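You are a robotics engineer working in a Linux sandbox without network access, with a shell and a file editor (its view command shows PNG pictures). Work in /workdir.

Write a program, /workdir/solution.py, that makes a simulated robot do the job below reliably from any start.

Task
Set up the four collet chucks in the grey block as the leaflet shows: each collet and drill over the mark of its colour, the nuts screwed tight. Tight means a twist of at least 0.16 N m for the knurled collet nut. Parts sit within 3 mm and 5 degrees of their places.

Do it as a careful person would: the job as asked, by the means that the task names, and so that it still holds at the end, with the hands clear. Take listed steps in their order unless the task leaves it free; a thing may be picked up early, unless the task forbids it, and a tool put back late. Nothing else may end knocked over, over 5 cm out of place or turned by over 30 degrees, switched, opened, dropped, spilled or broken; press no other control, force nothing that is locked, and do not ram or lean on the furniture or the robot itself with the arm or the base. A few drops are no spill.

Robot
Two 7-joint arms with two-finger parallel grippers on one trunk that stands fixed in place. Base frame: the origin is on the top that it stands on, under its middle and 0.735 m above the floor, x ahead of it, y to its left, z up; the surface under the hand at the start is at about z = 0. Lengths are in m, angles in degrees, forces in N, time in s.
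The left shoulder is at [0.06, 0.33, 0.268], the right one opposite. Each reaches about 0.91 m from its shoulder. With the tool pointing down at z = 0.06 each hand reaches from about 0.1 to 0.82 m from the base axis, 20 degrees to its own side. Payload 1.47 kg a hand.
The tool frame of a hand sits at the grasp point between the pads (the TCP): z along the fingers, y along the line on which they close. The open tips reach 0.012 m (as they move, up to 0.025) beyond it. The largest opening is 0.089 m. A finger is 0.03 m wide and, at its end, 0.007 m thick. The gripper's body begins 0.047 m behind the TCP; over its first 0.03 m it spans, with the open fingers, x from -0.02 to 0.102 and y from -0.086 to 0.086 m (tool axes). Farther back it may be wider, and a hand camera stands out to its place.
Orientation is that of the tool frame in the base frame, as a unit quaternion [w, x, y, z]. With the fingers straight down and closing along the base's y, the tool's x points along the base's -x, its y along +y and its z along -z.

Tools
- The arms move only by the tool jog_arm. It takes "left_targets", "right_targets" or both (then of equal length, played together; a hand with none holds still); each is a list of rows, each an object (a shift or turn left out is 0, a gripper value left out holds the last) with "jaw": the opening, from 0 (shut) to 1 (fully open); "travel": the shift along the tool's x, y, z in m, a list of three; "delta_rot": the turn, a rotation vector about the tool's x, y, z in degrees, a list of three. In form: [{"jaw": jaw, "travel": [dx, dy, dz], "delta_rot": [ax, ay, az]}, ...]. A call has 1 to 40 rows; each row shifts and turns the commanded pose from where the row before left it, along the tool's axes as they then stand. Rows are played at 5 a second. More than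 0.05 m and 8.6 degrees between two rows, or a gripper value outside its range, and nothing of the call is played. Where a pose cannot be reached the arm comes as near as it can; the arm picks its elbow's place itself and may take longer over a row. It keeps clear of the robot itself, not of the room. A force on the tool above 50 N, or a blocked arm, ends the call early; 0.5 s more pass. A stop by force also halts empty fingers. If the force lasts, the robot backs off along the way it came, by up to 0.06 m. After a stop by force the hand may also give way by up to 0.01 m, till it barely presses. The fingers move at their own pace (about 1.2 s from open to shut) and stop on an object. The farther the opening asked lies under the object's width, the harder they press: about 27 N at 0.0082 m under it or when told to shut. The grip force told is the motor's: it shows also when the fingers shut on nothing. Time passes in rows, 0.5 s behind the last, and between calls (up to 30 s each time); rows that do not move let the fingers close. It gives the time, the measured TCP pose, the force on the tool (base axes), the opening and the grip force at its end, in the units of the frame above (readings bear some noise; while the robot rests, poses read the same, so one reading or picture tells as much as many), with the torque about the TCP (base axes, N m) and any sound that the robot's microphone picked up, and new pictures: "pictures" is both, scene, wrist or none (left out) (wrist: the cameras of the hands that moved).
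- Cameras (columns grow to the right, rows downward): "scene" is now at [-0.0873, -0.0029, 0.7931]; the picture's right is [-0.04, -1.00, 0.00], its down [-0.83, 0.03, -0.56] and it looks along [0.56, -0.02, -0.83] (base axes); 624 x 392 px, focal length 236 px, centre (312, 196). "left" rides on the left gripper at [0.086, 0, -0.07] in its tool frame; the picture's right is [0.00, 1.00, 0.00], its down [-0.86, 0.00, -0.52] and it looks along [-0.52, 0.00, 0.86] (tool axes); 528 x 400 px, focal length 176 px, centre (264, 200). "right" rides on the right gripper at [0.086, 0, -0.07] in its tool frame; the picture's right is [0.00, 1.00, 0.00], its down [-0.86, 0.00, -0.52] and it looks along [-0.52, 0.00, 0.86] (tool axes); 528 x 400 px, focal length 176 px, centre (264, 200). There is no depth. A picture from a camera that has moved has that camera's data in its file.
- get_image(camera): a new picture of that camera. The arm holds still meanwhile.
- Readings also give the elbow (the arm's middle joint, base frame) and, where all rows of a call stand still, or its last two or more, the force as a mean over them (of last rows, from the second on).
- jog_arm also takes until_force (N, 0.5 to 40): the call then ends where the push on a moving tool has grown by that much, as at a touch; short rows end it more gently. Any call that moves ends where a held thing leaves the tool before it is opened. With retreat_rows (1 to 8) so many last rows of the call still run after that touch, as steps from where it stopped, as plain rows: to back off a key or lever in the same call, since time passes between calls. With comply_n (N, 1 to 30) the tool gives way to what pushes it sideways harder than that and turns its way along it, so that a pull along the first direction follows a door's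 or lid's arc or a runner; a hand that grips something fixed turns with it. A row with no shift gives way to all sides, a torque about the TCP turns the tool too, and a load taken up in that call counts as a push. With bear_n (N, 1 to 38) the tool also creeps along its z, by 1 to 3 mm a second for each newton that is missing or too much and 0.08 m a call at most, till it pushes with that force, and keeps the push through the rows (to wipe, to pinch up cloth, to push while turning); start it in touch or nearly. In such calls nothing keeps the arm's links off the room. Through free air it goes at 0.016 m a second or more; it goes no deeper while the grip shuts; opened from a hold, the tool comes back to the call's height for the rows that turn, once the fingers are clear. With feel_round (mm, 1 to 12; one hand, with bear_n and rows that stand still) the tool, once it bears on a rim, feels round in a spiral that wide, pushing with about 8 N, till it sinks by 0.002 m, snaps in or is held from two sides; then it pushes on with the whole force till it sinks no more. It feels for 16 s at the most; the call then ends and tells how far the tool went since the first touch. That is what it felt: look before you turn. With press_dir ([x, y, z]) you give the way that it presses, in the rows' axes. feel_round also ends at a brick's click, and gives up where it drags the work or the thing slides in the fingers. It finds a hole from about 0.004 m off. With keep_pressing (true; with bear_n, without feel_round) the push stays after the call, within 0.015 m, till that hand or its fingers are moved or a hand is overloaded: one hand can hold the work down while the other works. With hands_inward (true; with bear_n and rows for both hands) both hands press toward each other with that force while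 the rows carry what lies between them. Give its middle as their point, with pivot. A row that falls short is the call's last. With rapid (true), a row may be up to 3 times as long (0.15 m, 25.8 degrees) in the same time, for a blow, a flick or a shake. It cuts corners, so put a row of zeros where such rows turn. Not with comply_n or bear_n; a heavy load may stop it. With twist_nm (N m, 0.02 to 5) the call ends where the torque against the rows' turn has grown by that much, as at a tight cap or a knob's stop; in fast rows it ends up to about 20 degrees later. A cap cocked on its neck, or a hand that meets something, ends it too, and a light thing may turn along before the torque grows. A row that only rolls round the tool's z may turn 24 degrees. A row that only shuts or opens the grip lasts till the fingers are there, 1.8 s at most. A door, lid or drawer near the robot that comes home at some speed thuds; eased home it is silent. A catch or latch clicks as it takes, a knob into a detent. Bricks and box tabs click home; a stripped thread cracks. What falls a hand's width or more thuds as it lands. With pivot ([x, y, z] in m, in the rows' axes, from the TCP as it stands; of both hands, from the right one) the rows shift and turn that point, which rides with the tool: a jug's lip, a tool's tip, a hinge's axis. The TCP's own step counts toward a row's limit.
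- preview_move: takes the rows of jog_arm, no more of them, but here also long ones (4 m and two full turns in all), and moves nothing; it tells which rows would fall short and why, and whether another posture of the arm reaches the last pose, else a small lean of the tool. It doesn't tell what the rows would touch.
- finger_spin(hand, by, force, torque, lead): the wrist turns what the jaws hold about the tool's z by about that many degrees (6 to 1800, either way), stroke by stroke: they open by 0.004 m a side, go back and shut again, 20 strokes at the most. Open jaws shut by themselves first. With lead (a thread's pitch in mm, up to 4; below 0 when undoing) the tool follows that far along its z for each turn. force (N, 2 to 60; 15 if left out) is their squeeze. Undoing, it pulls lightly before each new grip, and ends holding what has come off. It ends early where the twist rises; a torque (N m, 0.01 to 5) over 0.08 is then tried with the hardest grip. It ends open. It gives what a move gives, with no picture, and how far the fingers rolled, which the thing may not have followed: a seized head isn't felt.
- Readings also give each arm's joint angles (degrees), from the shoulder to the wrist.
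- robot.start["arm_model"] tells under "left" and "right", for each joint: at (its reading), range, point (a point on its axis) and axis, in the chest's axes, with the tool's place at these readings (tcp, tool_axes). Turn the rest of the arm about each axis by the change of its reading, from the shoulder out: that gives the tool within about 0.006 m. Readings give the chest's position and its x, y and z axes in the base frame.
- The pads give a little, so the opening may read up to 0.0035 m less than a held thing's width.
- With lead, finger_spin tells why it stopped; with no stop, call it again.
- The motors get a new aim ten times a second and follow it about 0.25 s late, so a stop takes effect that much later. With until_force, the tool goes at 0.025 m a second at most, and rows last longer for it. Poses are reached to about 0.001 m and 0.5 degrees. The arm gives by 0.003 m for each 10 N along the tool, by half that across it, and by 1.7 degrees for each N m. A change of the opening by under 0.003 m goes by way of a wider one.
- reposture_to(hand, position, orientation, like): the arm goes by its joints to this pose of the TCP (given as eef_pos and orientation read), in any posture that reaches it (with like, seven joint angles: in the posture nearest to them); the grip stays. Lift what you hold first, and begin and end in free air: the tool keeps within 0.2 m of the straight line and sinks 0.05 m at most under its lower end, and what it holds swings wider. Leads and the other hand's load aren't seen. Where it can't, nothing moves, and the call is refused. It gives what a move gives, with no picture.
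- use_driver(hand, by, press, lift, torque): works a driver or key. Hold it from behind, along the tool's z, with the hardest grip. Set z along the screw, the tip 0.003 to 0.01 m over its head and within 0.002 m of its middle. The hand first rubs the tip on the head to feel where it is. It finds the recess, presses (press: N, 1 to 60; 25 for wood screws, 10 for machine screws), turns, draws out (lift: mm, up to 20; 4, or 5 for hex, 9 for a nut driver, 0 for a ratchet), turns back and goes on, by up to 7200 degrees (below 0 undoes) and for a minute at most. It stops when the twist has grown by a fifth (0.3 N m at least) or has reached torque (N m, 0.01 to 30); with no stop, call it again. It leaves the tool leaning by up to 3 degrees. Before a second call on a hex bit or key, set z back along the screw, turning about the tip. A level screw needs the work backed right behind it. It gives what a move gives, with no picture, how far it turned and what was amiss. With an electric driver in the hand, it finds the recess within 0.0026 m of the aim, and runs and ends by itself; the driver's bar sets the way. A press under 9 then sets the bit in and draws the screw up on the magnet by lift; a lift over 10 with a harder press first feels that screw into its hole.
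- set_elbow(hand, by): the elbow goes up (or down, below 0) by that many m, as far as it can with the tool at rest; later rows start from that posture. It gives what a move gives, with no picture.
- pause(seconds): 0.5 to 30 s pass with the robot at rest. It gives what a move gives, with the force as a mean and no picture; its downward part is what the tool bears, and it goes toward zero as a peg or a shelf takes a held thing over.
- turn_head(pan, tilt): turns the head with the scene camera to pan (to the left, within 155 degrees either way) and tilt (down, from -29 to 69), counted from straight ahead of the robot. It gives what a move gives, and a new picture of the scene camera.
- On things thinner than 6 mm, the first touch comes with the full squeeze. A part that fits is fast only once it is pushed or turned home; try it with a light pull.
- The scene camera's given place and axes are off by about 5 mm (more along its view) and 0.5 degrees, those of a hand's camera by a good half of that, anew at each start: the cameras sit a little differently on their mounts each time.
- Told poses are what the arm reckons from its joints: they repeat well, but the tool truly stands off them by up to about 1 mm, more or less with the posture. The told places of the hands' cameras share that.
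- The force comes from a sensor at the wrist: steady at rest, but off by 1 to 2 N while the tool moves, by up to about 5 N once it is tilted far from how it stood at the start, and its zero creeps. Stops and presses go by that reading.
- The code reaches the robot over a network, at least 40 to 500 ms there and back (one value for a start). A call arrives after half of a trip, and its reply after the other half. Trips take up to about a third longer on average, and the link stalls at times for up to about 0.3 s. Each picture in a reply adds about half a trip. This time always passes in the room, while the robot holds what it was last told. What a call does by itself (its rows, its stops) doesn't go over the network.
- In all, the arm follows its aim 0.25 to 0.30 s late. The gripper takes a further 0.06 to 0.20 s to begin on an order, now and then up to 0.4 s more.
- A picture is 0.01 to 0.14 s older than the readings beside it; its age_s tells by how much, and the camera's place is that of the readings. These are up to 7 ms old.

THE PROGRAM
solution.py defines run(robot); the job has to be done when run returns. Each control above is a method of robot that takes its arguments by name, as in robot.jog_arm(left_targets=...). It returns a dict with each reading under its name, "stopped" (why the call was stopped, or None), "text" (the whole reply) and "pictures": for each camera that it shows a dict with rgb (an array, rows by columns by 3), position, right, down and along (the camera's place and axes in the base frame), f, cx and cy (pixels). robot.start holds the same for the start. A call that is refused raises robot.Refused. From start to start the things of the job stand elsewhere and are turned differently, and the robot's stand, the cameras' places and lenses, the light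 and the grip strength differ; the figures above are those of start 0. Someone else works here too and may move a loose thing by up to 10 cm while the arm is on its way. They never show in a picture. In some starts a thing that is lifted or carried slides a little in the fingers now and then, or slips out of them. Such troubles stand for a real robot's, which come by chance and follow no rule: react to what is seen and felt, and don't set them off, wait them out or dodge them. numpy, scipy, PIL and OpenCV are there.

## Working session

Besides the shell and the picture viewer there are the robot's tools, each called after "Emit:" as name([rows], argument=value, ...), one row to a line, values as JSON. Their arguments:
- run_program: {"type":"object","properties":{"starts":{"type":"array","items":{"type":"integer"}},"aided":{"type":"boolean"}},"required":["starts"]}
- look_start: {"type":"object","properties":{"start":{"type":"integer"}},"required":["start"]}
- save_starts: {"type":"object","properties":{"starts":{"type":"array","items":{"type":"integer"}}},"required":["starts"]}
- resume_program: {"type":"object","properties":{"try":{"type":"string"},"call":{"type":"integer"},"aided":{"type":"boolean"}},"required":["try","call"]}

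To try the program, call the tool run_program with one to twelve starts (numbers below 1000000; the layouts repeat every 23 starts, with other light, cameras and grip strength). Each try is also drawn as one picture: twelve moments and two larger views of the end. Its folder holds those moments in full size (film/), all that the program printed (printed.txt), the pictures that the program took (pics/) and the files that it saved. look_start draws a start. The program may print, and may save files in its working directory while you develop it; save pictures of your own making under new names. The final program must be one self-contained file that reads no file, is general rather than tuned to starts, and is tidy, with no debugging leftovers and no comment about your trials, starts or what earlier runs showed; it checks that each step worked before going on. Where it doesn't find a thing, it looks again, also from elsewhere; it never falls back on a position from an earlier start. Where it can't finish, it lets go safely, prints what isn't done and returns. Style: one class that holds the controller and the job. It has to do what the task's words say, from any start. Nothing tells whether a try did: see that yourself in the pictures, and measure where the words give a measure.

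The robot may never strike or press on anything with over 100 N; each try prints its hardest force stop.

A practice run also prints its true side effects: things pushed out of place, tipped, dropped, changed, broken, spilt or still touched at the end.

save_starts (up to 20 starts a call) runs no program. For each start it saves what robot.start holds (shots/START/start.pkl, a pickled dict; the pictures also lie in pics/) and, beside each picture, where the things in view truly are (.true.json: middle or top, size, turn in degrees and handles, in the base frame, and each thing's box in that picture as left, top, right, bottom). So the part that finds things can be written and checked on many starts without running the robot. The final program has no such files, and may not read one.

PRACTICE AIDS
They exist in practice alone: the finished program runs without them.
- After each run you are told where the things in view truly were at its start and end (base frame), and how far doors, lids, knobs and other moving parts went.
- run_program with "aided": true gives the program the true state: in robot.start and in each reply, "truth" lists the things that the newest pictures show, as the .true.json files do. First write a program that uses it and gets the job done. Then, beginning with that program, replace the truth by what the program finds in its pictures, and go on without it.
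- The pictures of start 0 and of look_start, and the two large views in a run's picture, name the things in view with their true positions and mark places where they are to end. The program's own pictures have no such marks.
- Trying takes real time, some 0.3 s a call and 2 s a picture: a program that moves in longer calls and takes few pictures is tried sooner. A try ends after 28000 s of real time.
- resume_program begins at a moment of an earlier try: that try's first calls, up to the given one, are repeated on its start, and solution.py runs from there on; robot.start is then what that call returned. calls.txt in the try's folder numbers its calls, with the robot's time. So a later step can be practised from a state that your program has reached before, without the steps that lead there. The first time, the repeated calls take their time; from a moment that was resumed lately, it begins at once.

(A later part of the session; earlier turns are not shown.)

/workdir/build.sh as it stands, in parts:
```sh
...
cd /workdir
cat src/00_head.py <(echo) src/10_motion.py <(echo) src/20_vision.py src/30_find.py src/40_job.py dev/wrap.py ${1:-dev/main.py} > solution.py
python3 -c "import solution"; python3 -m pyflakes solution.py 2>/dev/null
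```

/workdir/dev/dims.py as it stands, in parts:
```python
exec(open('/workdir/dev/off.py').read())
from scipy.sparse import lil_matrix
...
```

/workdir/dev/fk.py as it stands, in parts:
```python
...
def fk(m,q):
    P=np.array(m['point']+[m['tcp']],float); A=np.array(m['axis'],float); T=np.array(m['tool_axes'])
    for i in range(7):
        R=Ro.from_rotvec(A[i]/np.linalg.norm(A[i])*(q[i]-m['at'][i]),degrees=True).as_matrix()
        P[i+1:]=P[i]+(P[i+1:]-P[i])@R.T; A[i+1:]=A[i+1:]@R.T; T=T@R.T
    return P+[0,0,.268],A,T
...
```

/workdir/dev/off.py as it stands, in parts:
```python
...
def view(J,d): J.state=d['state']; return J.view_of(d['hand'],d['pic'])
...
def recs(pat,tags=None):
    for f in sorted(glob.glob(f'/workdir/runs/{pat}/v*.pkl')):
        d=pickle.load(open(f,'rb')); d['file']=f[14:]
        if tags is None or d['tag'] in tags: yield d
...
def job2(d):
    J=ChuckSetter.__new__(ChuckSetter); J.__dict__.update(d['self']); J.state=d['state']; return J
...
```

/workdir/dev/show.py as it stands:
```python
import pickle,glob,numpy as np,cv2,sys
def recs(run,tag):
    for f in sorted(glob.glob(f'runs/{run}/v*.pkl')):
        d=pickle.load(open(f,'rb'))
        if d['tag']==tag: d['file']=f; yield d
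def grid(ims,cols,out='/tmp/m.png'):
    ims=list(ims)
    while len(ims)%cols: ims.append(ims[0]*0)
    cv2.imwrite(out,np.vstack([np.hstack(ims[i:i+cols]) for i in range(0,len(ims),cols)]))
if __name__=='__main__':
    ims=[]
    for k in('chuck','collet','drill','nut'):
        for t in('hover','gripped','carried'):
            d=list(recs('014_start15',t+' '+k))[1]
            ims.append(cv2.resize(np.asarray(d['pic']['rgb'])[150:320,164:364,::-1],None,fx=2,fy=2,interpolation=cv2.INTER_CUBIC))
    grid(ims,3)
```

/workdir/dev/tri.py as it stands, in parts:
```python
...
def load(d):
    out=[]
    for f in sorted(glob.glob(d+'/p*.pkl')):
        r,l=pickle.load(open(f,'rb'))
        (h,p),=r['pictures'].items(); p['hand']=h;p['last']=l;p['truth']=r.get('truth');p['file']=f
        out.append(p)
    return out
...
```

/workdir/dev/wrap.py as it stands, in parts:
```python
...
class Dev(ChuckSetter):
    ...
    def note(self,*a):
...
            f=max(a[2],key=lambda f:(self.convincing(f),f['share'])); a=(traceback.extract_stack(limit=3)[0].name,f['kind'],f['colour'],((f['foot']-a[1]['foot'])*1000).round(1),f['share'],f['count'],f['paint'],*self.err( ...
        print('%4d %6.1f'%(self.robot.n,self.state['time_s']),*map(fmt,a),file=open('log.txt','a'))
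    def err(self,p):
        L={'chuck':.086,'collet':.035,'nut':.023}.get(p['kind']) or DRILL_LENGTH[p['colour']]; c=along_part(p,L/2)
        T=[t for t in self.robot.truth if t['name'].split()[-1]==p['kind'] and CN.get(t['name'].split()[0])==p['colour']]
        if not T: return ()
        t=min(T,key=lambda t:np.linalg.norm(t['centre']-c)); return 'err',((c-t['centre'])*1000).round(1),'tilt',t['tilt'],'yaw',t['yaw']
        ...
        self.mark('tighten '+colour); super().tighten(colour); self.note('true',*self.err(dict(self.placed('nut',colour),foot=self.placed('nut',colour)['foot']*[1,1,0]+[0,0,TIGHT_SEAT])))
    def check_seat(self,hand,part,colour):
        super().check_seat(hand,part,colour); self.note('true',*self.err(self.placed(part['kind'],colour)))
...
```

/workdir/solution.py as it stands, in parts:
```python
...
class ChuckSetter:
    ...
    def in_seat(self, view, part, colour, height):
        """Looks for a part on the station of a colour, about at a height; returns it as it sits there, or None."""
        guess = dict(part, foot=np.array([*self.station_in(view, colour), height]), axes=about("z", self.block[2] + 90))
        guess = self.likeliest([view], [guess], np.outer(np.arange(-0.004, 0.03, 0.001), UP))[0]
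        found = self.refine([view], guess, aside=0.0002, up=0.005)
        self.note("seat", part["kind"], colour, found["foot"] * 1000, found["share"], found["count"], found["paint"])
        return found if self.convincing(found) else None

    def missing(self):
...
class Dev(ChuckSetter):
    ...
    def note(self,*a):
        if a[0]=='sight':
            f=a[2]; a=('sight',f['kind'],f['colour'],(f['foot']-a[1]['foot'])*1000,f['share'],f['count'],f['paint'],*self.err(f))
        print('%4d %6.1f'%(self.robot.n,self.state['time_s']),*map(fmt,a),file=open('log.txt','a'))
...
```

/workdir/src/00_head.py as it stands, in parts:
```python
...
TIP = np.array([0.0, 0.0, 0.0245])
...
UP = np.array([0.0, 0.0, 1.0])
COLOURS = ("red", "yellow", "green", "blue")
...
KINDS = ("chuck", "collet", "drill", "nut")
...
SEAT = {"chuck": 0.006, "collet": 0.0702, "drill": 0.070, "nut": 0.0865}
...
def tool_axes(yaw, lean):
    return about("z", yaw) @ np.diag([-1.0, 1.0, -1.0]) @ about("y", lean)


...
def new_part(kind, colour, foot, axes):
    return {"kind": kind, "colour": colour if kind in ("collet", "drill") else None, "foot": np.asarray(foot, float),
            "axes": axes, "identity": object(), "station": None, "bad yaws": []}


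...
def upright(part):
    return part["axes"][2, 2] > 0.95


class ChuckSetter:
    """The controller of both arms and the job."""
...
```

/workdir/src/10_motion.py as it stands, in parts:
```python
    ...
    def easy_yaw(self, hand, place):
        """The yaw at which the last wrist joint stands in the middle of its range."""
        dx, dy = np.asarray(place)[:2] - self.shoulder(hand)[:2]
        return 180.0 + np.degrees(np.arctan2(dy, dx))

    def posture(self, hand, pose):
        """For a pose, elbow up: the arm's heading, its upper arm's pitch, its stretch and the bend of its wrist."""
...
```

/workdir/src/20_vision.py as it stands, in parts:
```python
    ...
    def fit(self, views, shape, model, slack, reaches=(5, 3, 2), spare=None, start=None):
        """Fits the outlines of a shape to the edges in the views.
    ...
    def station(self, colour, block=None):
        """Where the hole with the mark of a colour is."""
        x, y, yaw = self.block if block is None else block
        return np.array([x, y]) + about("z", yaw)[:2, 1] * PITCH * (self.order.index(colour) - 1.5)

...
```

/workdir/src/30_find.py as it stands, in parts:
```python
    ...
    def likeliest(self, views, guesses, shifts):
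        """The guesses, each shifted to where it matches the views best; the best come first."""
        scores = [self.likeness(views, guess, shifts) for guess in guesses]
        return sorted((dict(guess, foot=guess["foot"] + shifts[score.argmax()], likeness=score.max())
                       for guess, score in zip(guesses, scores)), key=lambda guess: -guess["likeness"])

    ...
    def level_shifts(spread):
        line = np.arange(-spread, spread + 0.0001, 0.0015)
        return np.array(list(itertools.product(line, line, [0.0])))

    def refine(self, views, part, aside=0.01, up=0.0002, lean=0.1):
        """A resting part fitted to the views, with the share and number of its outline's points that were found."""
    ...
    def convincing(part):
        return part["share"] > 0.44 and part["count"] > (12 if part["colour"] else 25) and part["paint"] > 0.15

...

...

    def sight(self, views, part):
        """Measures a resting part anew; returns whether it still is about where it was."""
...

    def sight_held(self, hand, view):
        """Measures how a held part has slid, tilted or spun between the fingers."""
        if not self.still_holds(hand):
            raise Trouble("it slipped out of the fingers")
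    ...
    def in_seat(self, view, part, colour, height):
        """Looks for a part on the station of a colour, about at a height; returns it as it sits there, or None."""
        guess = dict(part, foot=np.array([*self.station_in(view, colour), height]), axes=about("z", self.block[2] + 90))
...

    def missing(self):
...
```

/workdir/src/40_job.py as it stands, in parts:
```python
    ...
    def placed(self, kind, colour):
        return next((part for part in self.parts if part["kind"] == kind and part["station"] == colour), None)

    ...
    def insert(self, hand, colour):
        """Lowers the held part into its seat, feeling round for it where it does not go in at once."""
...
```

View /tmp/m.png

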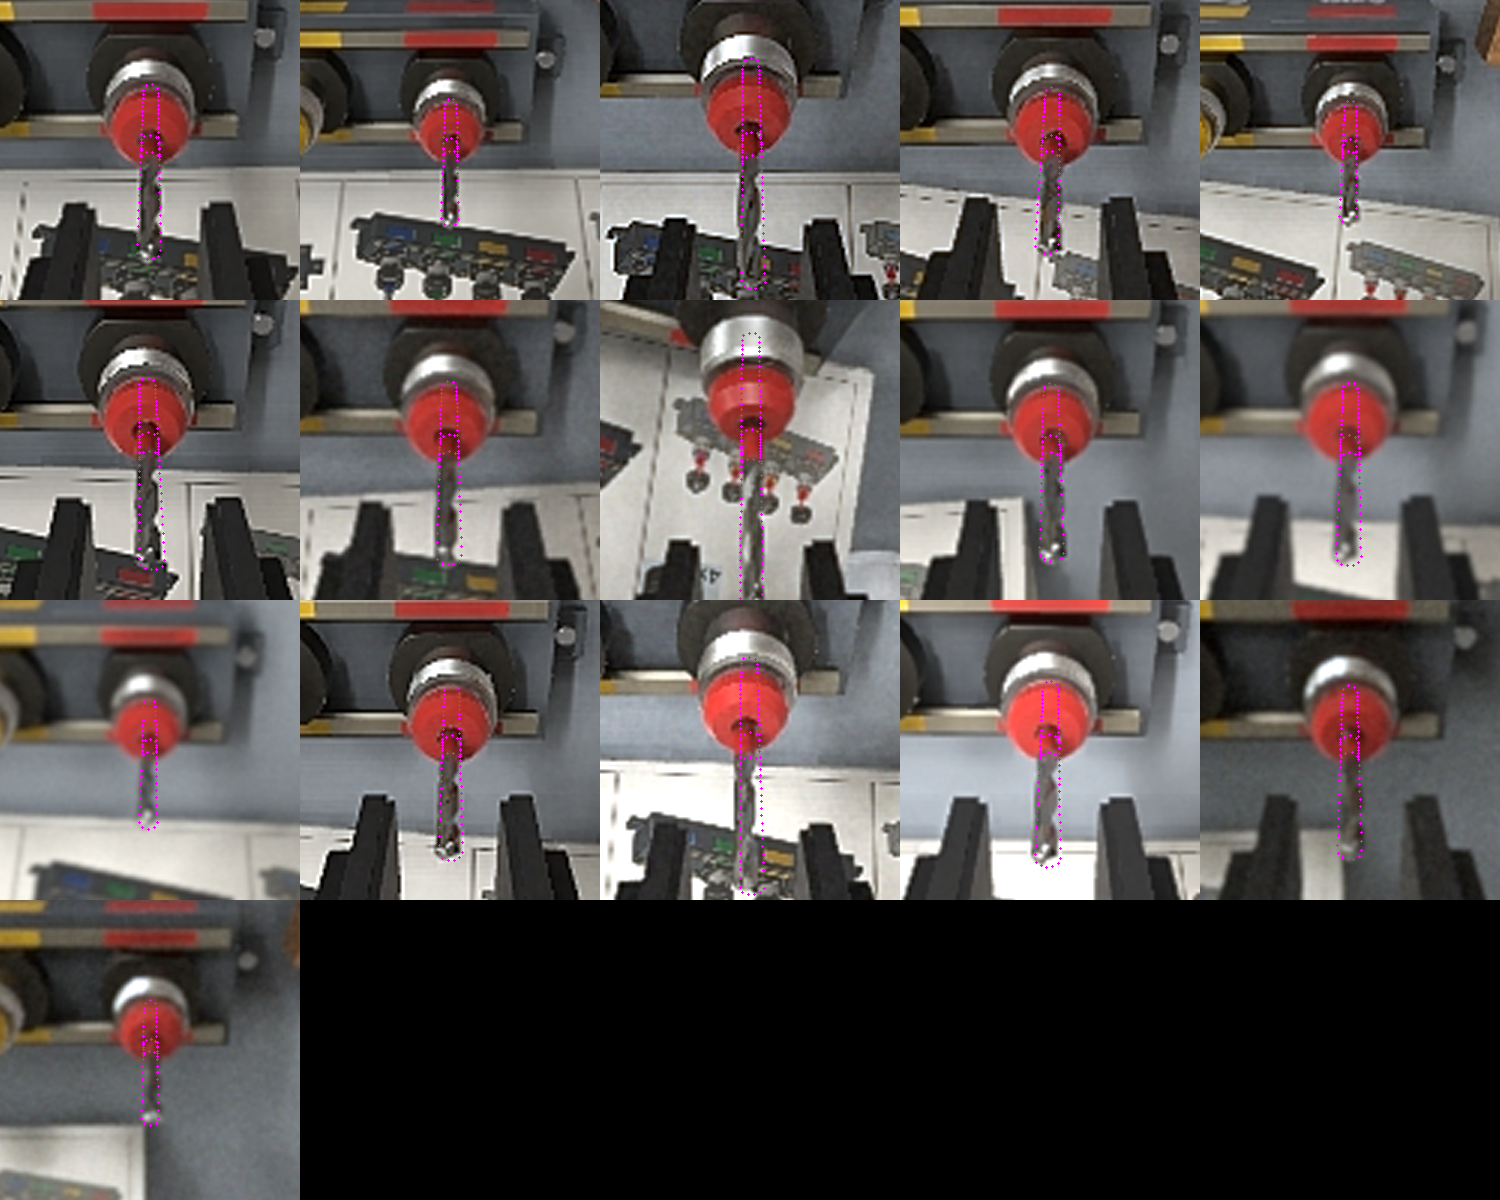

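```bash
cd /workdir && python3 - <<'E'
import re
s=open('src/30_find.py').read()
s=s.replace('''    def sight(self, views, part):
        """Measures a resting part anew; returns whether it still is about where it was."""
        slack = {} if upright(part) else {"up": 0.001, "lean": 1}
        found = self.refine(views, self.likeliest(views, [part], self.level_shifts(0.0075))[0], **slack)
        self.note("sight", part, found)
        if self.convincing(found):
            part.update(found)
        return self.convincing(found)
''','''    def locate(self, views, part, shifts, **slack):
        """The part as the views show it, where it is expected or off by one of the shifts, or None."""
        fits = [self.refine(views, guess, **slack) for guess in (part, *self.likeliest(views, [part], shifts))]
        self.note("locate", part, fits)
        return max(filter(self.convincing, fits), key=lambda fit: fit["share"], default=None)

    def sight(self, views, part):
        """Measures a resting part anew; returns whether it still is about where it was."""
        found = self.locate(views, part, self.level_shifts(0.0075), **({} if upright(part) else {"up": 0.001, "lean": 1}))
        part.update(found or {})
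        return bool(found)
''')
s=s.replace('''        guess = self.likeliest([view], [guess], np.outer(np.arange(-0.004, 0.03, 0.001), UP))[0]
        found = self.refine([view], guess, aside=0.0002, up=0.005)
        self.note("seat", part["kind"], colour, found["foot"] * 1000, found["share"], found["count"], found["paint"])
        return found if self.convincing(found) else None
''','''        return self.locate([view], guess, np.outer(np.arange(-0.004, 0.03, 0.001), UP), aside=0.0002, up=0.005)
''')
open('src/30_find.py','w').write(s)
s=open('dev/wrap.py').read()
s=s.replace('''        if a[0]=='sight':
            f=a[2]; a=('sight',f['kind'],f['colour'],(f['foot']-a[1]['foot'])*1000,f['share'],f['count'],f['paint'],*self.err(f))''','''        if a[0]=='locate':
            f=max(a[2],key=lambda f:(self.convincing(f),f['share'])); a=(traceback.extract_stack(limit=3)[0].name,f['kind'],f['colour'],((f['foot']-a[1]['foot'])*1000).round(1),f['share'],f['count'],f['paint'],*self.err(f))''')
open('dev/wrap.py','w').write(s)
E
cat > /tmp/a.py <<'E'
exec(open('dev/off.py').read())
from multiprocessing import Pool
def one(run):
    out=[]
    for d in recs(run,['check_seat']):
        J=job2(d); v=view(J,d); h=d['hand']
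        c=min(COLOURS,key=lambda c:np.linalg.norm(J.station(c)-J.pose[h][:2]))
        k=next(k for k in KINDS if not J.placed(k,c))
        def note(_,p,fits): out.append((tag,p['kind'],c,[(round(f['foot'][2]*1000-SEAT[p['kind']]*1000,1),round(f['share'],2),f['count'],round(float(f['paint']),2),J.convincing(f)) for f in fits],d['file']))
        J.note=note
        tag='true'; p=J.in_seat(v,new_part(k,c,[0,0,0],np.eye(3)),c,SEAT[k])
        if k!='nut' and p:
            p['station']=c; J.parts.append(p)
            k=KINDS[KINDS.index(k)+1]; tag='false'; J.in_seat(v,new_part(k,c,[0,0,0],np.eye(3)),c,SEAT[k])
    return out
R=sum(Pool(8).map(one,[os.path.basename(r) for r in glob.glob('runs/020_*')]),[])
for k in KINDS:
    T=[max(r[3],key=lambda f:(f[4],f[1])) for r in R if r[0]=='true' and r[1]==k]
    print(k,len(T),'conv',sum(t[4] for t in T),'dz',min(t[0] for t in T),max(t[0] for t in T),'share',min(t[1] for t in T))
    F=[r for r in R if r[0]=='false' and r[1]==k]
    print(' false',len(F),sum(any(f[4] for f in r[3]) for r in F))
    for r in [r for r in F if any(f[4] for f in r[3])][:6]: print('   ',str(r).replace('np.float64','').replace('np.',''))
E
python3 /tmp/a.py; nproc
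```

```text
chuck 48 conv 48 dz -1.1 0.1 share 0.68
 false 0 0
collet 48 conv 48 dz -1.7 0.9 share 0.73
 false 48 0
drill 52 conv 52 dz -1.2 2.1 share 0.45
 false 48 1
    ('false', 'drill', 'red', [((1.7), (0.36), 26.0, 0.6, False_), ((5.1), (0.47), 37.0, 0.47, True_)], '020_start118/v043.pkl')
nut 46 conv 46 dz -0.9 -0.2 share 0.71
 false 52 0
2
```

```bash
cd /workdir && grep -n -v "^ *[0-9]* *[0-9.]* sight\|spot" runs/020_start121/log.txt | sed -n 30,135p | cut -c1-220
```

```text
54: 144  202.8 picked right [333.24, -316.24, 64.66, 220.0, 0.0] 31.6 [3.4, -32.2, -0.7, 163.5, -0.4, 48.6, -36.7]
55: 147  208.4 held chuck -0.27 0.54 -0.08 0.91
56: 149  215.0 lowered chuck yellow [0.0, 0.0] 0.0 5.57 [-1.6, -1.3, 2.6]
57: 152  217.8 seat chuck yellow [409.68, 2.57, 5.22] 0.81 148.0 1.0
58: 152  217.8 true err [-0.3, -0.4, -0.0] tilt 0 yaw 90.0
59: 152  217.8 == bring chuck red from [ 401. -358.    5.] v045
62: 161  230.6 picked right [401.36, -358.17, 64.75, 210.0, 0.0] 31.2 [-4.0, -16.1, -0.8, 151.2, -0.1, 44.8, -34.7]
63: 164  235.8 held chuck -0.61 0.68 0.69 0.9
64: 166  242.3 lowered chuck red [0.0, 0.0] 0.0 5.49 [-3.4, -1.4, 4.2]
65: 169  245.2 seat chuck red [409.5, -72.77, 4.84] 0.74 135.0 1.0
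66: 169  245.2 true err [-0.5, 0.2, -0.0] tilt 0 yaw 91.0
67: 169  245.2 == bring collet red from [570. 261.  -0.] v049
70: 181  264.9 picked left [570.02, 261.4, 17.96, 170.0, 0.0] 25.7 [6.6, 19.6, 1.1, 117.3, -0.5, 43.2, -2.0]
71: 184  270.7 held collet -0.06 0.13 0.0 0.86
72: 186  275.6 lowered collet red [0.0, 0.0] 0.0 74.57 [-0.1, 0.0, 0.5]
73: 189  277.9 seat collet red [409.77, -72.63, 69.6] 0.97 57.0 0.88
74: 189  277.9 true err [-0.2, 0.4, -0.3] tilt 0 yaw 126.0
75: 189  277.9 == bring collet yellow from [488. 388.   0.] v053
78: 199  294.2 picked left [488.61, 388.32, 18.02, 170.0, 0.0] 25.7 [2.1, 6.5, -9.7, 135.9, 1.6, 37.4, -18.7]
79: 200  294.2    > jog_arm stopped in row 7 (left hand): the held thing left the tool; the commanded pose is now the measured one
80: 200  296.3 TROUBLE <run_path>.Trouble: stopped in row 7 (left hand): the held thing left the tool; the commanded pose is now the measured one ['set_all', 'bring', 'bring', 'insert', 'travel', 'move']
81: 202  299.2 == recovered v055
87: 212  309.4 stock 0.88 {} [('collet', 'yellow', [494.0, 381.0, 9.0], [0.29, -0.94, 0.16])]
88: 212  309.4 == bring collet yellow from [494. 381.   9.] v059
89: 212  309.4 TROUBLE <run_path>.Trouble: there is no room to take it ['set_all', 'bring', 'bring']
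90: 213  312.4 == recovered v059
96: 222  320.1 stock 1.02 {} [('collet', 'yellow', [496.0, 381.0, 9.0], [0.21, -0.97, 0.16])]
97: 222  320.1 == bring collet yellow from [496. 381.   9.] v063
98: 222  320.1 TROUBLE <run_path>.Trouble: there is no room to take it ['set_all', 'bring', 'bring']
99: 223  323.3 == recovered v063
105: 232  332.0 stock 0.99 {} [('collet', 'yellow', [497.0, 381.0, 9.0], [0.19, -0.97, 0.16])]
106: 232  332.0 == bring collet yellow from [497. 381.   9.] v067
107: 232  332.0 TROUBLE <run_path>.Trouble: there is no room to take it ['set_all', 'bring', 'bring']
108: 233  334.3 == recovered v067
109: 233  334.3 == bring collet green from [420. 440.  -0.] v067
112: 242  348.8 picked left [419.85, 440.49, 17.98, 170.0, 0.0] 25.7 [-15.8, -2.8, -1.3, 147.4, -0.3, 35.4, -26.5]
113: 245  354.9 held collet -0.4 0.7 0.0 0.87
114: 247  359.7 lowered collet green [0.0, 0.0] 0.0 73.68 [-0.4, 0.3, 0.6]
115: 250  362.0 seat collet green [410.16, 77.51, 69.57] 0.92 61.0 0.75
116: 250  362.0 true err [0.2, -0.5, -0.3] tilt 0 yaw 133.0
117: 250  362.0 == bring collet blue from [469. 336.   0.] v071
120: 259  376.9 picked left [468.51, 335.56, 18.1, 170.0, 0.0] 25.7 [2.2, 2.8, -2.9, 140.6, 0.0, 36.7, -10.6]
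121: 261  380.2 held collet -0.19 0.33 0.0 0.72
122: 263  385.0 lowered collet blue [0.0, 0.0] 0.0 74.11 [-0.2, 0.1, 0.3]
123: 266  387.4 seat collet blue [410.31, 152.4, 69.88] 0.81 56.0 0.69
124: 266  387.4 true err [0.3, 0.4, -0.3] tilt 0 yaw 116.0
130: 276  397.9 stock 0.89 {} [('collet', 'yellow', [494.0, 381.0, 9.0], [0.25, -0.96, 0.14])]
131: 276  397.9 == bring collet yellow from [494. 381.   9.] v079
134: 286  415.2 picked left [500.0, 359.62, 4.01, 104.76, 0.0] 25.4 [-2.3, 9.8, -1.5, 134.4, 0.2, 35.8, -79.2]
135: 290  428.4 == bring collet yellow from [510. 358.   9.] v081
138: 298  443.1 picked left [494.13, 367.88, 12.08, 153.19, 43.23] 25.4 [15.2, 32.2, -50.3, 148.1, -70.7, -60.8, 24.5]
139: 300  449.5 TROUBLE Refused: it found no way there; nothing moved ['set_all', 'bring', 'bring', 'insert', 'travel', 'straighten', 'call', 'call', '_answer']
140: 306  467.3 == recovered v083
144: 316  481.4 stock 0.73 {} [('collet', 'yellow', [508.0, 355.0, 9.0], [-0.84, 0.51, 0.16])]
145: 316  481.4 == bring collet yellow from [508. 355.   9.] v087
148: 327  499.6 picked left [491.67, 364.92, 11.81, 151.73, 43.07] 26.1 [99.5, -6.4, -110.9, 150.0, 106.8, 21.9, -142.8]
149: 331  508.1 held collet 10.91 0.04 -0.0 0.84
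150: 334  512.8 held collet 1.51 -1.41 -0.0 0.57
151: 334  512.8 lowered collet yellow [0.0, 0.0] 0.0 90.38 [0.4, 0.7, -0.2]
152: 338  516.5 held collet -0.37 -0.24 0.0 0.55
153: 338  516.5 lowered collet yellow [0.0, 0.0] 0.0 89.6 [0.2, 0.7, -0.3]
154: 342  520.5 held collet -0.21 -0.19 0.0 0.57
155: 342  520.5 lowered collet yellow [2.2, 0.0] 0.0 91.27 [1.4, 0.7, 0.0]
156: 346  524.3 held collet -1.1 4.3 -0.0 0.72
157: 346  524.3 lowered collet yellow [-2.2, 0.0] 0.0 88.08 [-1.3, 0.1, 0.6]
158: 350  528.3 held collet -0.41 -0.16 -0.0 0.63
159: 350  528.3 lowered collet yellow [0.0, 2.0] 0.0 92.12 [-0.5, 0.5, -0.7]
160: 354  532.0 held collet -0.25 -3.18 -0.0 0.76
161: 354  532.0 lowered collet yellow [0.0, -2.0] 0.0 90.51 [1.5, -0.6, -0.1]
162: 358  535.7 held collet 0.44 -3.13 -0.0 0.52
163: 358  535.7 lowered collet yellow [2.0, 2.0] 0.0 93.08 [-0.4, 0.1, -0.7]
164: 362  539.5 held collet 0.79 1.43 -0.0 0.48
165: 362  539.5 lowered collet yellow [-2.0, 2.0] 0.0 90.98 [-0.4, -0.1, 0.5]
166: 366  543.0 held collet 0.19 -0.81 -0.0 0.59
167: 366  543.0 lowered collet yellow [-2.0, -2.0] 0.0 90.79 [-0.4, -0.4, 0.4]
168: 370  546.7 held collet 0.88 1.54 -0.0 0.62
169: 370  546.7 lowered collet yellow [2.0, -2.0] 0.0 89.96 [1.3, -0.4, 0.2]
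170: 374  550.2 held collet -0.17 -0.56 -0.0 0.58
171: 374  550.2 lowered collet yellow [4.4, 0.0] 0.0 92.18 [-0.8, 0.1, -0.8]
172: 378  554.3 held collet 0.58 2.73 0.0 0.73
173: 378  554.3 lowered collet yellow [-4.4, 0.0] 0.0 91.58 [-1.0, 0.3, 0.2]
174: 382  558.1 held collet -0.73 1.58 0.0 0.58
175: 382  558.1 lowered collet yellow [6.5, 0.0] 0.0 94.45 [-0.9, 0.2, 0.3]
176: 382  558.1 TROUBLE <run_path>.Trouble: it did not go into its seat ['set_all', 'bring', 'bring', 'insert']
177: 390  578.0 == recovered v103
178: 390  578.0 == bring collet yellow from [498. 362.  10.] v103
181: 400  591.7 picked left [480.02, 371.38, 12.52, 150.41, 43.64] 25.4 [24.8, 0.9, -39.7, 152.6, 103.0, 30.3, -140.2]
182: 404  599.1 held collet -1.29 1.95 0.0 0.68
183: 406  603.8 lowered collet yellow [0.0, 0.0] 0.0 76.59 [-0.2, 0.1, 0.5]
184: 409  606.2 seat collet yellow [410.27, 2.46, 69.86] 0.91 53.0 0.77
185: 409  606.2 true err [0.3, 0.5, -0.3] tilt 0 yaw -16.0
186: 409  606.2 == bring drill red from [282. 352.   5.] v107
189: 419  620.0 picked left [283.4, 351.93, 59.98, 170.0, -30.0] 5.9 [7.4, -10.7, -7.3, 146.6, -6.3, 73.7, -6.1]
190: 421  625.5 held drill -0.19 -1.88 0.0 0.84
191: 423  631.6 lowered drill red [0.0, 0.0] 0.0 69.65 [-0.6, 0.2, 0.9]
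192: 426  634.0 seat drill red [410.21, -72.65, 69.89] 0.81 61.0 0.94
193: 426  634.0 true err [1.2, 0.3, -0.0] tilt 0 yaw 94.0
194: 426  634.0 == bring drill yellow from [298. 426.   5.] v111
197: 435  648.3 picked left [298.46, 427.03, 59.98, 200.0, -15.0] 8.2 [-20.4, -19.5, -1.4, 153.1, -1.0, 61.3, -0.9]
198: 439  656.4 held drill 0.11 -0.2 0.0 0.73
199: 441  662.5 lowered drill yellow [0.0, 0.0] 0.0 70.02 [-0.7, 0.1, 0.6]
200: 444  664.9 seat drill yellow [409.87, 2.66, 69.66] 0.74 54.0 0.85
201: 444  664.9 true err [0.9, -0.3, -0.0] tilt 0 yaw 58.0
202: 444  664.9 == bring drill green from [275. 315.   5.] v115
205: 453  677.9 picked left [275.43, 314.69, 60.0, 170.0, -15.0] 10.1 [18.0, -29.6, -13.0, 160.3, -7.8, 64.0, 2.0]
206: 455  681.8 held drill -0.6 -0.14 0.0 0.75
```

```bash
cd /workdir && cat dev/fk.py; python3 - <<'E'
import pickle,numpy as np
s=pickle.load(open('shots/0/start.pkl','rb')) if __import__('os').path.exists('shots/0/start.pkl') else None
import pprint; pprint.pprint(s['arm_model'],width=200,compact=True)
E
cat dev/sweep.py | head -50; ls shots
```

```text
import pickle,numpy as np,os
from scipy.spatial.transform import Rotation as Ro
def fk(m,q):
    P=np.array(m['point']+[m['tcp']],float); A=np.array(m['axis'],float); T=np.array(m['tool_axes'])
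    for i in range(7):
        R=Ro.from_rotvec(A[i]/np.linalg.norm(A[i])*(q[i]-m['at'][i]),degrees=True).as_matrix()
        P[i+1:]=P[i]+(P[i+1:]-P[i])@R.T; A[i+1:]=A[i+1:]@R.T; T=T@R.T
    return P+[0,0,.268],A,T
if __name__=='__main__':
  for s in sorted(map(int,os.listdir('shots'))):
    d=pickle.load(open(f'shots/{s}/start.pkl','rb')); o=[s]
    for h in('right','left'):
        m=d['arm_model'][h]; q0=np.array(m['at']); q1=np.array([2,-14.5,0,127,0,67.5,2])
        Ps=np.array([fk(m,q0+(q1-q0)*t)[0] for t in np.linspace(0,1,21)])
        o+=[h[0],q0[:3].round().astype(int),'tcp',Ps[0,-1].round(2),'y',Ps[:,-1,1].min().round(2),Ps[:,-1,1].max().round(2),'z',Ps[:,-1,2].min().round(2),'el',Ps[0,3,:2].round(2),Ps[:,3,:2].min(0).round(2)][:11 if h=='right' else 4]
    print(*o)
{'left': {'at': [26.43, -3.9, 4.17, 114.46, 0.32, 69.4, -149.54],
          'axis': [[0.0, 0.0, -1.0], [0.4451, 0.8955, 0.0], [0.0608, -0.0302, -0.9977], [0.5089, 0.8608, 0.0049], [-0.8068, 0.4749, 0.3515], [0.5072, 0.8618, -0.0003], [-0.0002, 0.0004, 1.0]],
          'point': [[0.06, 0.33, 0.0], [0.06, 0.33, 0.0], [0.0422, 0.3389, 0.2924], [0.0873, 0.3122, 0.2959], [0.3869, 0.1354, 0.2481], [0.3869, 0.1354, 0.2481], [0.4524, 0.0968, 0.1511]],
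          'range': [[-175.0, 175.0], [-116.0, 118.0], [-175.0, 175.0], [-3.0, 181.0], [-175.0, 175.0], [-95.0, 178.0], [-175.0, 175.0]],
          'slides': [False, False, False, False, False, False, False],
          'tcp': [0.4524, 0.0967, 0.0013],
          'tool_axes': [[-1.0, 0.0003, -0.0002], [0.0003, 1.0, -0.0005], [0.0002, -0.0004, -1.0]]},
 'right': {'at': [38.66, -33.48, -20.13, 124.78, -10.98, 87.15, -157.77],
           'axis': [[0.0, 0.0, 1.0], [-0.6247, 0.7809, 0.0], [-0.4308, -0.3446, 0.8341], [-0.3624, 0.9125, 0.1898], [0.9246, 0.3777, -0.0503], [-0.3782, 0.9257, -0.0005], [-0.0003, -0.0007, -1.0]],
           'point': [[0.06, -0.33, 0.0], [0.06, -0.33, 0.0], [-0.0662, -0.431, 0.2444], [-0.0228, -0.4194, 0.2716], [0.303, -0.3022, 0.3304], [0.303, -0.3022, 0.3304], [0.3733, -0.2735, 0.2333]],
           'range': [[-175.0, 175.0], [-116.0, 118.0], [-175.0, 175.0], [-3.0, 181.0], [-175.0, 175.0], [-95.0, 178.0], [-175.0, 175.0]],
           'slides': [False, False, False, False, False, False, False],
           'tcp': [0.3732, -0.2736, 0.0835],
           'tool_axes': [[-1.0, 0.0002, 0.0003], [0.0002, 1.0, -0.0007], [-0.0003, -0.0007, -1.0]]}}
import numpy as np,sys
sys.path.insert(0,'dev')
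from base import tool
def box(x,y,z,d=0.002):
    g=[np.linspace(a,b,int(abs(b-a)/d)+2) for a,b in(x,y,z)]
    P=np.stack(np.meshgrid(*g,indexing='ij'),-1);m=np.ones(P.shape[:3],bool);m[1:-1,1:-1,1:-1]=0
    return P[m]
def hand(g):
    tip=0.0235
    half=[box((-.015,.015),(g/2,g/2+.007),(tip-.037,tip)),box((-.008,.008),(g/2+.007,g/2+.014),(tip-.045,tip-.009)),box((-.0135,.0135),(g/2,g/2+.018),(-.047,-.014))]
    poly=np.array([(0.044,-0.018),(0.060,-0.035),(0.076,-0.050),(0.055,-0.077)])+[(g-.05)*.42,0]
    for a,b in zip(poly,poly[1:]):
        for t in np.linspace(0,1,12):
            for x in np.linspace(-.006,.006,7): half.append([[x,*(a+t*(b-a))]])
    for z in np.arange(-.047,-.13,-.002):
        x0=np.interp(-z,[.047,.052,.08,.13],[-.017,-.02,-.028,-.035]);x1=np.interp(-z,[.047,.052,.13],[.024,.027,.036]);y1=np.interp(-z,[.047,.052,.06,.13],[.04,.05,.053,.047])
        P=box((x0,x1),(0,y1),(z,z))[::2]; r=.008
        dx=np.maximum(np.maximum(x0+r-P[:,0],P[:,0]-x1+r),0);dy=np.maximum(P[:,1]-y1+r,0);h=np.hypot(dx,dy)
        half.append(P[(h<=r+1e-4)&((h>r-.002)|(z>-.05))])
    half+=[box((-.056,-.03),(0,.018),(-.12,-.08),.003),box((.07,.105),(0,.021),(-.1,-.064),.003)]
    P=np.vstack(half);return np.vstack([P,P*[1,-1,1]])
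G=hand(0.048)
top=[.160,.166,.172,.178];rad=[.003,.004,.005,.006]
def clear(k,W):
    m=1
    for j in range(4):
        r=np.hypot(W[:,0],W[:,1]-(j-k)*.075)
        for R,T in [(rad[j],top[j])]+([(.021,.11)] if j!=k else []):
            a,b=r-R,W[:,2]-T
            m=min(m,np.where((a>0)&(b>0),np.hypot(a,b),np.maximum(a,b)).min())
    return min(m,W[:,2].min()-.057)
if __name__=='__main__':
  for k in (2,1,3,0):
    out=[]
    for th in (0,10,15,20,25,30,40,50,-20,-25,-30,-40,-50,-60,-70):
      for off in (-.009,0,.009):
        for z in (.092,.096):
            ys=np.arange(0,360,3); c=[]
            for y in ys:
                R=tool(y,th); c.append(clear(k,(G-[off,0,.0235])@R.T+[0,0,z]))
            ok=np.array(c)>.002; ok2=np.r_[ok,ok];best=(0,0);run=0
            for i,o in enumerate(ok2):
                run=run+1 if o else 0
                if run>best[0]: best=(run,i)
            out.append((min(360,(best[0]-1)*3),th,off,z,((best[1]-best[0]+1)*3)%360,round(max(c),4)))
    out.sort(reverse=True); print(k,out[:14])
0
1
10
11
12
13
14
15
16
17
18
19
2
20
21
22
23
3
30
31
37
38
4
5
53
54
6
60
7
8
9
```

```bash
cd /workdir && ls runs/020_start121 | grep -v "^v\|^s0"; ls runs/020_start121/film
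```

```text
calls.txt
film
film.png
log.txt
pics
printed.txt
solution.py
00_0s.png
01_41s.png
02_100s.png
03_141s.png
04_227s.png
05_353s.png
06_556s.png
07_720s.png
08_888s.png
09_1041s.png
10_1280s.png
11_1551s.png
```

```bash
cd /workdir && cat > /tmp/ik.py <<'E'
exec(open('dev/off.py').read())
from fk import fk
m=pickle.load(open('shots/0/start.pkl','rb'))['arm_model']
J=ChuckSetter.__new__(ChuckSetter)
def ik(h,pose,q0):
    A=tool_axes(*pose[3:]); p=pose[:3]-A@TIP
    def f(x):
        q=np.insert(x,2,0); P,_,T=fk(m[h],q); return np.r_[P[-1]-p,0.3*Rotation.from_matrix(T.T@A.T).as_rotvec()]
    r=least_squares(f,np.delete(q0,2),method='lm'); q=np.insert(r.x,2,0)
    return q,np.linalg.norm(r.fun),np.linalg.svd(r.jac*57.3)[1][-1]
if __name__=='__main__':
  h='left'
  for x,y in((.35,.3),(.5,.36),(.58,.2),(.52,0.0)):
    e=J.easy_yaw(h,[x,y]); print(x,y,'easy',e)
    for d in (0,30,45,60,75,90,120,145,170):
        pose=np.array([x,y,.012,e+d,0.]); hd,pt,_,b=J.posture(h,pose); q=np.array([-hd,pt,0,180-pt-b,0,b,d]); sv=1
        for l in np.arange(0,51,5):
            pose[4]=l; q,err,s=ik(h,pose,q); sv=min(sv,s)
        print('  ',d,q.round(),round(err,4),round(sv,3),np.array(J.posture(h,pose)).round(2),fk(m[h],q)[0][4].round(2))
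E
python3 /tmp/ik.py
```

```text
0.35 0.3 easy 174.0938588862295
   0 [   6.   57.    0.  179.    0. -106.    0.] 0.0 0.008 [  -5.91   56.45    0.14 -105.52] [0.09 0.33 0.13]
   30 [  30.   -7.    0.  176. -117.   44.  167.] 0.0 0.025 [-62.25  36.67   0.16 -58.93] [0.2  0.25 0.24]
   45 [ 37.  -1.   0. 170. -94.  48. 165.] 0.0 0.039 [-65.75  33.67   0.23 -47.78] [0.21 0.21 0.24]
   60 [ 40.   4.   0. 162. -75.  52. 163.] 0.0 0.055 [-39.75   4.17   0.23  52.27] [0.24 0.18 0.24]
   75 [ 39.  10.   0. 154. -60.  57. 161.] 0.0 0.071 [-39.4    9.48   0.27  56.81] [0.27 0.16 0.24]
   90 [ 37.  15.   0. 146. -48.  62. 161.] 0.0 0.08 [-37.11  14.51   0.31  61.8 ] [0.31 0.14 0.24]
   120 [ 29.  23.   0. 131. -29.  72. 164.] 0.0 0.08 [-28.88  23.31   0.39  72.02] [0.4  0.14 0.24]
   145 [ 20.  29.   0. 121. -16.  79. 169.] 0.0 0.08 [-19.9   28.67   0.43  78.97] [0.46 0.18 0.24]
   170 [ 10.  32.   0. 116.  -5.  83. 177.] 0.0 0.08 [-9.98 31.46  0.45 82.74] [0.5  0.25 0.24]
0.5 0.36 easy 183.90049374238188
   0 [ -4.  35.   0. 162.   0. -67.   0.] 0.0 0.003 [  3.9   34.8    0.23 -67.02] [0.24 0.34 0.13]
   30 [   8.   12.    0.  150. -124.   38.  160.] 0.0 0.04 [-25.31  34.86   0.28 -53.88] [0.35 0.29 0.24]
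   45 [  13.   16.    0.  145. -100.   43.  155.] 0.0 0.057 [-31.27  38.33   0.35 -49.45] [0.37 0.26 0.24]
   60 [ 17.  20.   0. 138. -80.  50. 151.] 0.0 0.075 [-16.97  19.87   0.35  50.14] [0.39 0.23 0.24]
   75 [ 19.  25.   0. 129. -64.  58. 149.] 0.0 0.092 [-18.69  25.05   0.39  57.73] [0.43 0.2  0.24]
   90 [ 19.  31.   0. 119. -51.  66. 149.] 0.0 0.102 [-18.51  30.74   0.44  66.02] [0.47 0.19 0.24]
   120 [ 14.  43.   0.  97. -31.  83. 154.] 0.0 0.102 [-13.92  42.57   0.52  83.27] [0.56 0.21 0.24]
   145 [  7.  52.   0.  80. -18.  96. 162.] 0.0 0.091 [-7.37 51.5   0.57 96.04] [0.63 0.26 0.24]
   170 [ -1.  57.   0.  69.  -5. 104. 174.] 0.0 0.076 [  0.55  57.17   0.6  103.88] [0.66 0.34 0.24]
0.58 0.2 easy 165.96375653207352
   0 [ 14.  36.   0. 146.   0. -52.   0.] 0.0 0.0 [-14.04  36.11   0.31 -52.24] [0.33 0.26 0.13]
   30 [  22.   23.    0.  132. -121.   33.  152.] 0.0 0.048 [-37.3   39.84   0.37 -46.  ] [0.41 0.19 0.24]
   45 [ 27.  26.   0. 128. -97.  41. 145.] 0.0 0.068 [-41.9   45.94   0.45 -47.06] [0.41 0.15 0.23]
   60 [ 31.  31.   0. 120. -78.  50. 142.] 0.0 0.089 [-30.74  30.53   0.43  49.7 ] [0.43 0.11 0.23]
   75 [ 33.  36.   0. 110. -62.  60. 140.] 0.0 0.106 [-32.89  36.23   0.47  59.62] [0.45 0.07 0.23]
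   90 [ 33.  43.   0.  97. -50.  70. 140.] 0.0 0.113 [-33.28  43.06   0.52  70.47] [0.49 0.05 0.23]
   120 [ 30.  60.   0.  65. -32.  95. 145.] 0.0 0.07 [-30.04  60.36   0.61  94.8 ] [0.58 0.03 0.23]
   145 [ 25.  82.   0.  23. -22. 119. 153.] 0.0111 0.0 [-24.74  82.37   0.66 120.26] [0.65 0.06 0.24]
   170 [ 17.  81.   0.  23.  -6. 122. 172.] 0.035 0.0 [-17.2   81.77   0.69 124.94] [0.68 0.14 0.25]
0.52 0.0 easy 144.3446719020997
   0 [ 36.  38.   0. 140.   0. -48.   0.] 0.0 0.008 [-35.66  37.57   0.34 -48.07] [0.31 0.15 0.13]
   30 [  43.   27.    0.  126. -119.   32.  148.] 0.0 0.051 [-57.66  42.23   0.41 -43.51] [0.36 0.06 0.24]
   45 [ 48.  30.   0. 122. -96.  40. 142.] 0.0 0.072 [-61.76  49.21   0.48 -46.5 ] [0.35 0.02 0.23]
   60 [ 51.  34.   0. 114. -77.  50. 138.] 0.0 0.092 [-51.39  34.16   0.46  49.78] [ 0.34 -0.02  0.23]
   75 [ 54.  40.   0. 103. -62.  60. 137.] 0.0 0.107 [-53.62  40.17   0.5   60.53] [ 0.35 -0.07  0.23]
   90 [ 54.  48.   0.  89. -50.  72. 137.] 0.0 0.104 [-54.14  47.63   0.54  72.35] [ 0.38 -0.11  0.23]
   120 [ 51.  70.   0.  47. -33. 101. 141.] 0.0 0.044 [-51.36  69.82   0.63 101.16] [ 0.46 -0.16  0.23]
   145 [ 46.  82.   0.  23. -22. 117. 152.] 0.0342 0.0 [-45.94  82.28   0.69 120.2 ] [ 0.51 -0.14  0.25]
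   170 [ 39.  81.   0.  23.  -7. 119. 172.] 0.0588 0.0 [-38.7   81.69   0.72 125.01] [ 0.57 -0.08  0.26]
```

View /workdir/runs/020_start121/film.png

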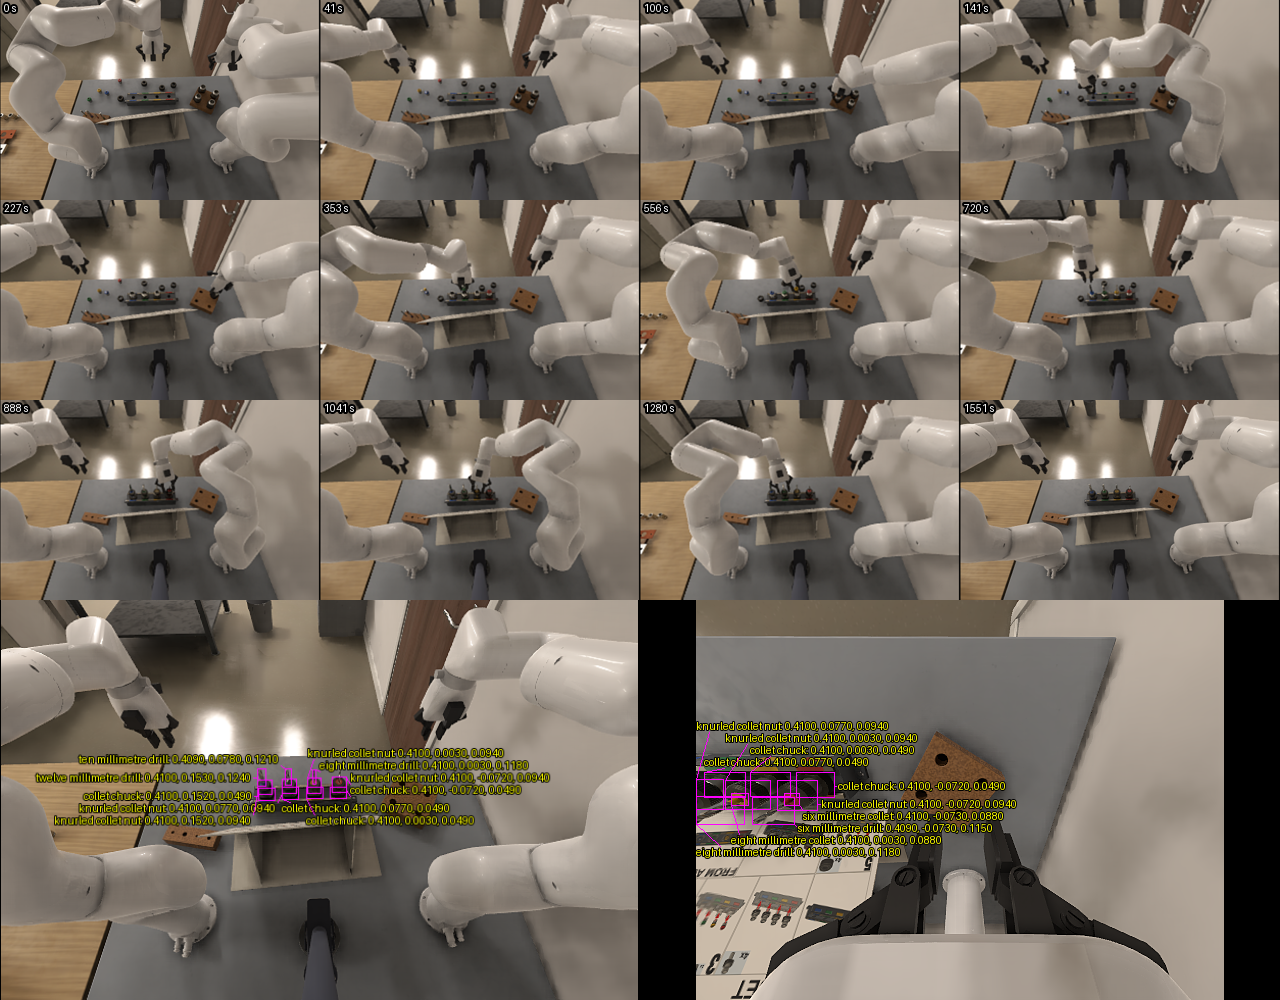

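```bash
cd /workdir && cat > /tmp/b.py <<'E'
exec(open('dev/off.py').read())
from fk import fk
m=pickle.load(open('shots/0/start.pkl','rb'))['arm_model']
for run in sorted(glob.glob('runs/020_*')):
    best={}
    for d in recs(os.path.basename(run)):
        J=job2(d)
        if J.leaflet is None: continue
        h=d['hand']; q=d['state'][h+'_joint angles']; P,A,T=fk(m[h],q)
        edge=J.leaflet[0]+np.outer(np.linspace(-.21,.21,40),J.leaflet[1][:,1])
        arm=np.linspace(P[0],P[2],30)
        dist=np.linalg.norm(arm[:,None]-edge,axis=2).min()
        if dist<best.get(h,(1,))[0]: best[h]=(round(float(dist),3),d['tag'],q[:3])
    print(run,J.leaflet[0][:2],J.block[1].round(2),best)
E
python3 /tmp/b.py; grep -l -i "leaflet\|stand" runs/*/printed.txt | head; ls runs
```

```text
runs/020_start116 [ 0.18 -0.05] 0.04 {'left': (0.144, 'come_round', [37.4, 49.5, -23.0]), 'right': (0.103, 'come_round', [34.0, 45.5, -1.1])}
runs/020_start117 [ 0.13 -0.02] 0.04 {'left': (0.119, 'come_round', [41.7, 44.0, -20.0]), 'right': (0.085, 'come_round', [40.7, 50.4, -21.6])}
runs/020_start118 [0.19 0.1 ] 0.04 {'left': (0.104, 'come_round', [35.0, 55.2, -21.8]), 'right': (0.201, 'tighten', [42.0, 37.4, -13.6])}
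runs/020_start119 [0.17 0.01] 0.04 {'left': (0.146, 'tighten', [37.7, 29.7, -15.3]), 'right': (0.124, 'come_round', [40.9, 42.4, -20.6])}
runs/020_start120 [ 0.16 -0.04] 0.04 {'left': (0.16, 'tighten', [38.1, 29.7, -15.9]), 'right': (0.102, 'come_round', [42.4, 45.6, -18.8])}
runs/020_start121 [0.17 0.04] 0.04 {'left': (0.096, 'come_round', [11.3, 41.1, -44.1]), 'right': (0.146, 'come_round', [38.3, 48.4, -22.6])}
runs/020_start124 [0.15 0.05] -0.06 {'left': (0.085, 'check_seat', [44.4, 32.3, 13.9]), 'right': (0.137, 'come_round', [39.0, 52.9, -21.7])}
runs/020_start125 [ 0.14 -0.04] 0.04 {'left': (0.158, 'come_round', [26.0, 36.6, -6.7]), 'right': (0.08, 'come_round', [36.1, 47.8, -2.0])}
runs/020_start126 [0.13 0.01] 0.04 {'left': (0.1, 'come_round', [41.0, 46.8, -20.5]), 'right': (0.104, 'come_round', [44.4, 50.0, -18.2])}
runs/020_start127 [ 0.14 -0.02] 0.04 {'left': (0.145, 'come_round', [21.6, 42.3, -6.7]), 'right': (0.097, 'tighten', [39.2, 37.6, -10.0])}
runs/020_start128 [ 0.14 -0.05] 0.04 {'left': (0.148, 'come_round', [44.0, 43.4, -19.1]), 'right': (0.072, 'come_round', [42.0, 48.3, -20.8])}
runs/020_start136 [0.13 0.02] -0.06 {'left': (0.101, 'check_seat', [54.1, 32.1, 1.3]), 'right': (0.134, 'come_round', [33.8, 41.4, -12.5])}
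runs/012_start0/printed.txt
runs/014_start14/printed.txt
runs/014_start15/printed.txt
runs/014_start7/printed.txt
runs/014_start8/printed.txt
002_start1
004_start0
005_start0
006_start0
007_start0
008_start0
009_start0
010_start0
011_start0
012_start0
013_start0
014_start14
014_start15
014_start7
014_start8
016_start0
017_start0
018_start0
018_start14
018_start7
018_start8
019_start0
020_start116
020_start117
020_start118
020_start119
020_start120
020_start121
020_start124
020_start125
020_start126
020_start127
020_start128
020_start136
```

```bash
cd /workdir && grep -i "leaflet\|stand" runs/01[24]*/printed.txt | cut -c1-250| head; cat runs/020_start128/printed.txt | cut -c1-300 | head -20; grep "swing" runs/020_*/log.txt | awk '{print $1,$5,$6,$7,$8,$9}' | column -c 200; grep -h "picked" runs/020_*/log.txt | awk '{gsub(/[\[\],]/,""); if ($12>44) print}'
```

```text
runs/012_start0/printed.txt:elbow extremes [-0.339  -0.0229 -0.0809] {'name': 'leaflet', 'centre': [0.168, 0.01, 0.133], 'size': [0.42, 0.193, 0.265], 'yaw': 88.0, 'tilt': 0, 'foot_top_z': [0.0, 0.265]}
runs/014_start14/printed.txt:elbow extremes [-0.425   0.038  -0.0791] {'name': 'leaflet', 'centre': [0.263, -0.007, 0.133], 'size': [0.42, 0.193, 0.265], 'yaw': 92.0, 'tilt': 0, 'foot_top_z': [0.0, 0.265]}
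runs/014_start15/printed.txt:elbow extremes [-0.5469 -0.0549 -0.054 ] {'name': 'leaflet', 'centre': [0.178, 0.052, 0.133], 'size': [0.42, 0.193, 0.265], 'yaw': 88.0, 'tilt': 0, 'foot_top_z': [0.0, 0.265]}
runs/014_start7/printed.txt:elbow extremes [-0.4221 -0.0791 -0.052 ] {'name': 'leaflet', 'centre': [0.194, 0.05, 0.133], 'size': [0.42, 0.193, 0.265], 'yaw': 97.0, 'tilt': 0, 'foot_top_z': [0.0, 0.265]}
runs/014_start8/printed.txt:elbow extremes [-0.3362 -0.0379 -0.141 ] {'name': 'leaflet', 'centre': [0.212, -0.036, 0.133], 'size': [0.42, 0.193, 0.265], 'yaw': 87.0, 'tilt': 0, 'foot_top_z': [0.0, 0.265]}
The nut for the green mark: it is no longer where it was seen
The nut for the green mark: it is no longer where it was seen
The nut for the green mark: it is no longer where it was seen
All four chucks are set up and their nuts are tight.
 294  448.3 picked left 533.15 120.65 9.4 170.0 -27.0 40.6 37.4 45.9 -23.4 78.7 19.6 86.3 0.6
 340  632.6 picked right 517.86 -71.57 9.45 190.0 -27.0 42.0 40.7 46.9 -22.0 76.5 21.1 87.1 5.3
 466  770.9 picked left 556.54 106.18 9.88 170.0 -27.0 42.2 36.2 52.3 -24.3 67.6 22.0 91.3 1.2
 545  838.4 picked right 525.11 -113.81 9.3 190.0 -27.0 41.7 38.5 44.6 -23.0 80.7 19.5 85.4 1.5
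 319  468.4 picked right 532.33 -76.05 9.58 190.0 -27.0 41.6 39.0 49.3 -22.0 72.2 21.3 88.8 4.6
 327  487.9 picked right 468.17 31.64 9.37 180.0 -27.0 41.1 36.0 44.3 -2.0 78.3 16.3 80.5 28.1
 320  515.6 picked right 487.38 -12.94 9.3 190.0 -27.0 42.1 44.3 46.4 -18.4 76.5 21.5 85.8 11.4
 427  648.2 picked right 505.08 -64.31 9.32 190.0 -27.0 42.1 41.8 45.0 -21.1 79.5 20.6 85.6 6.3bash: column: command not found
```

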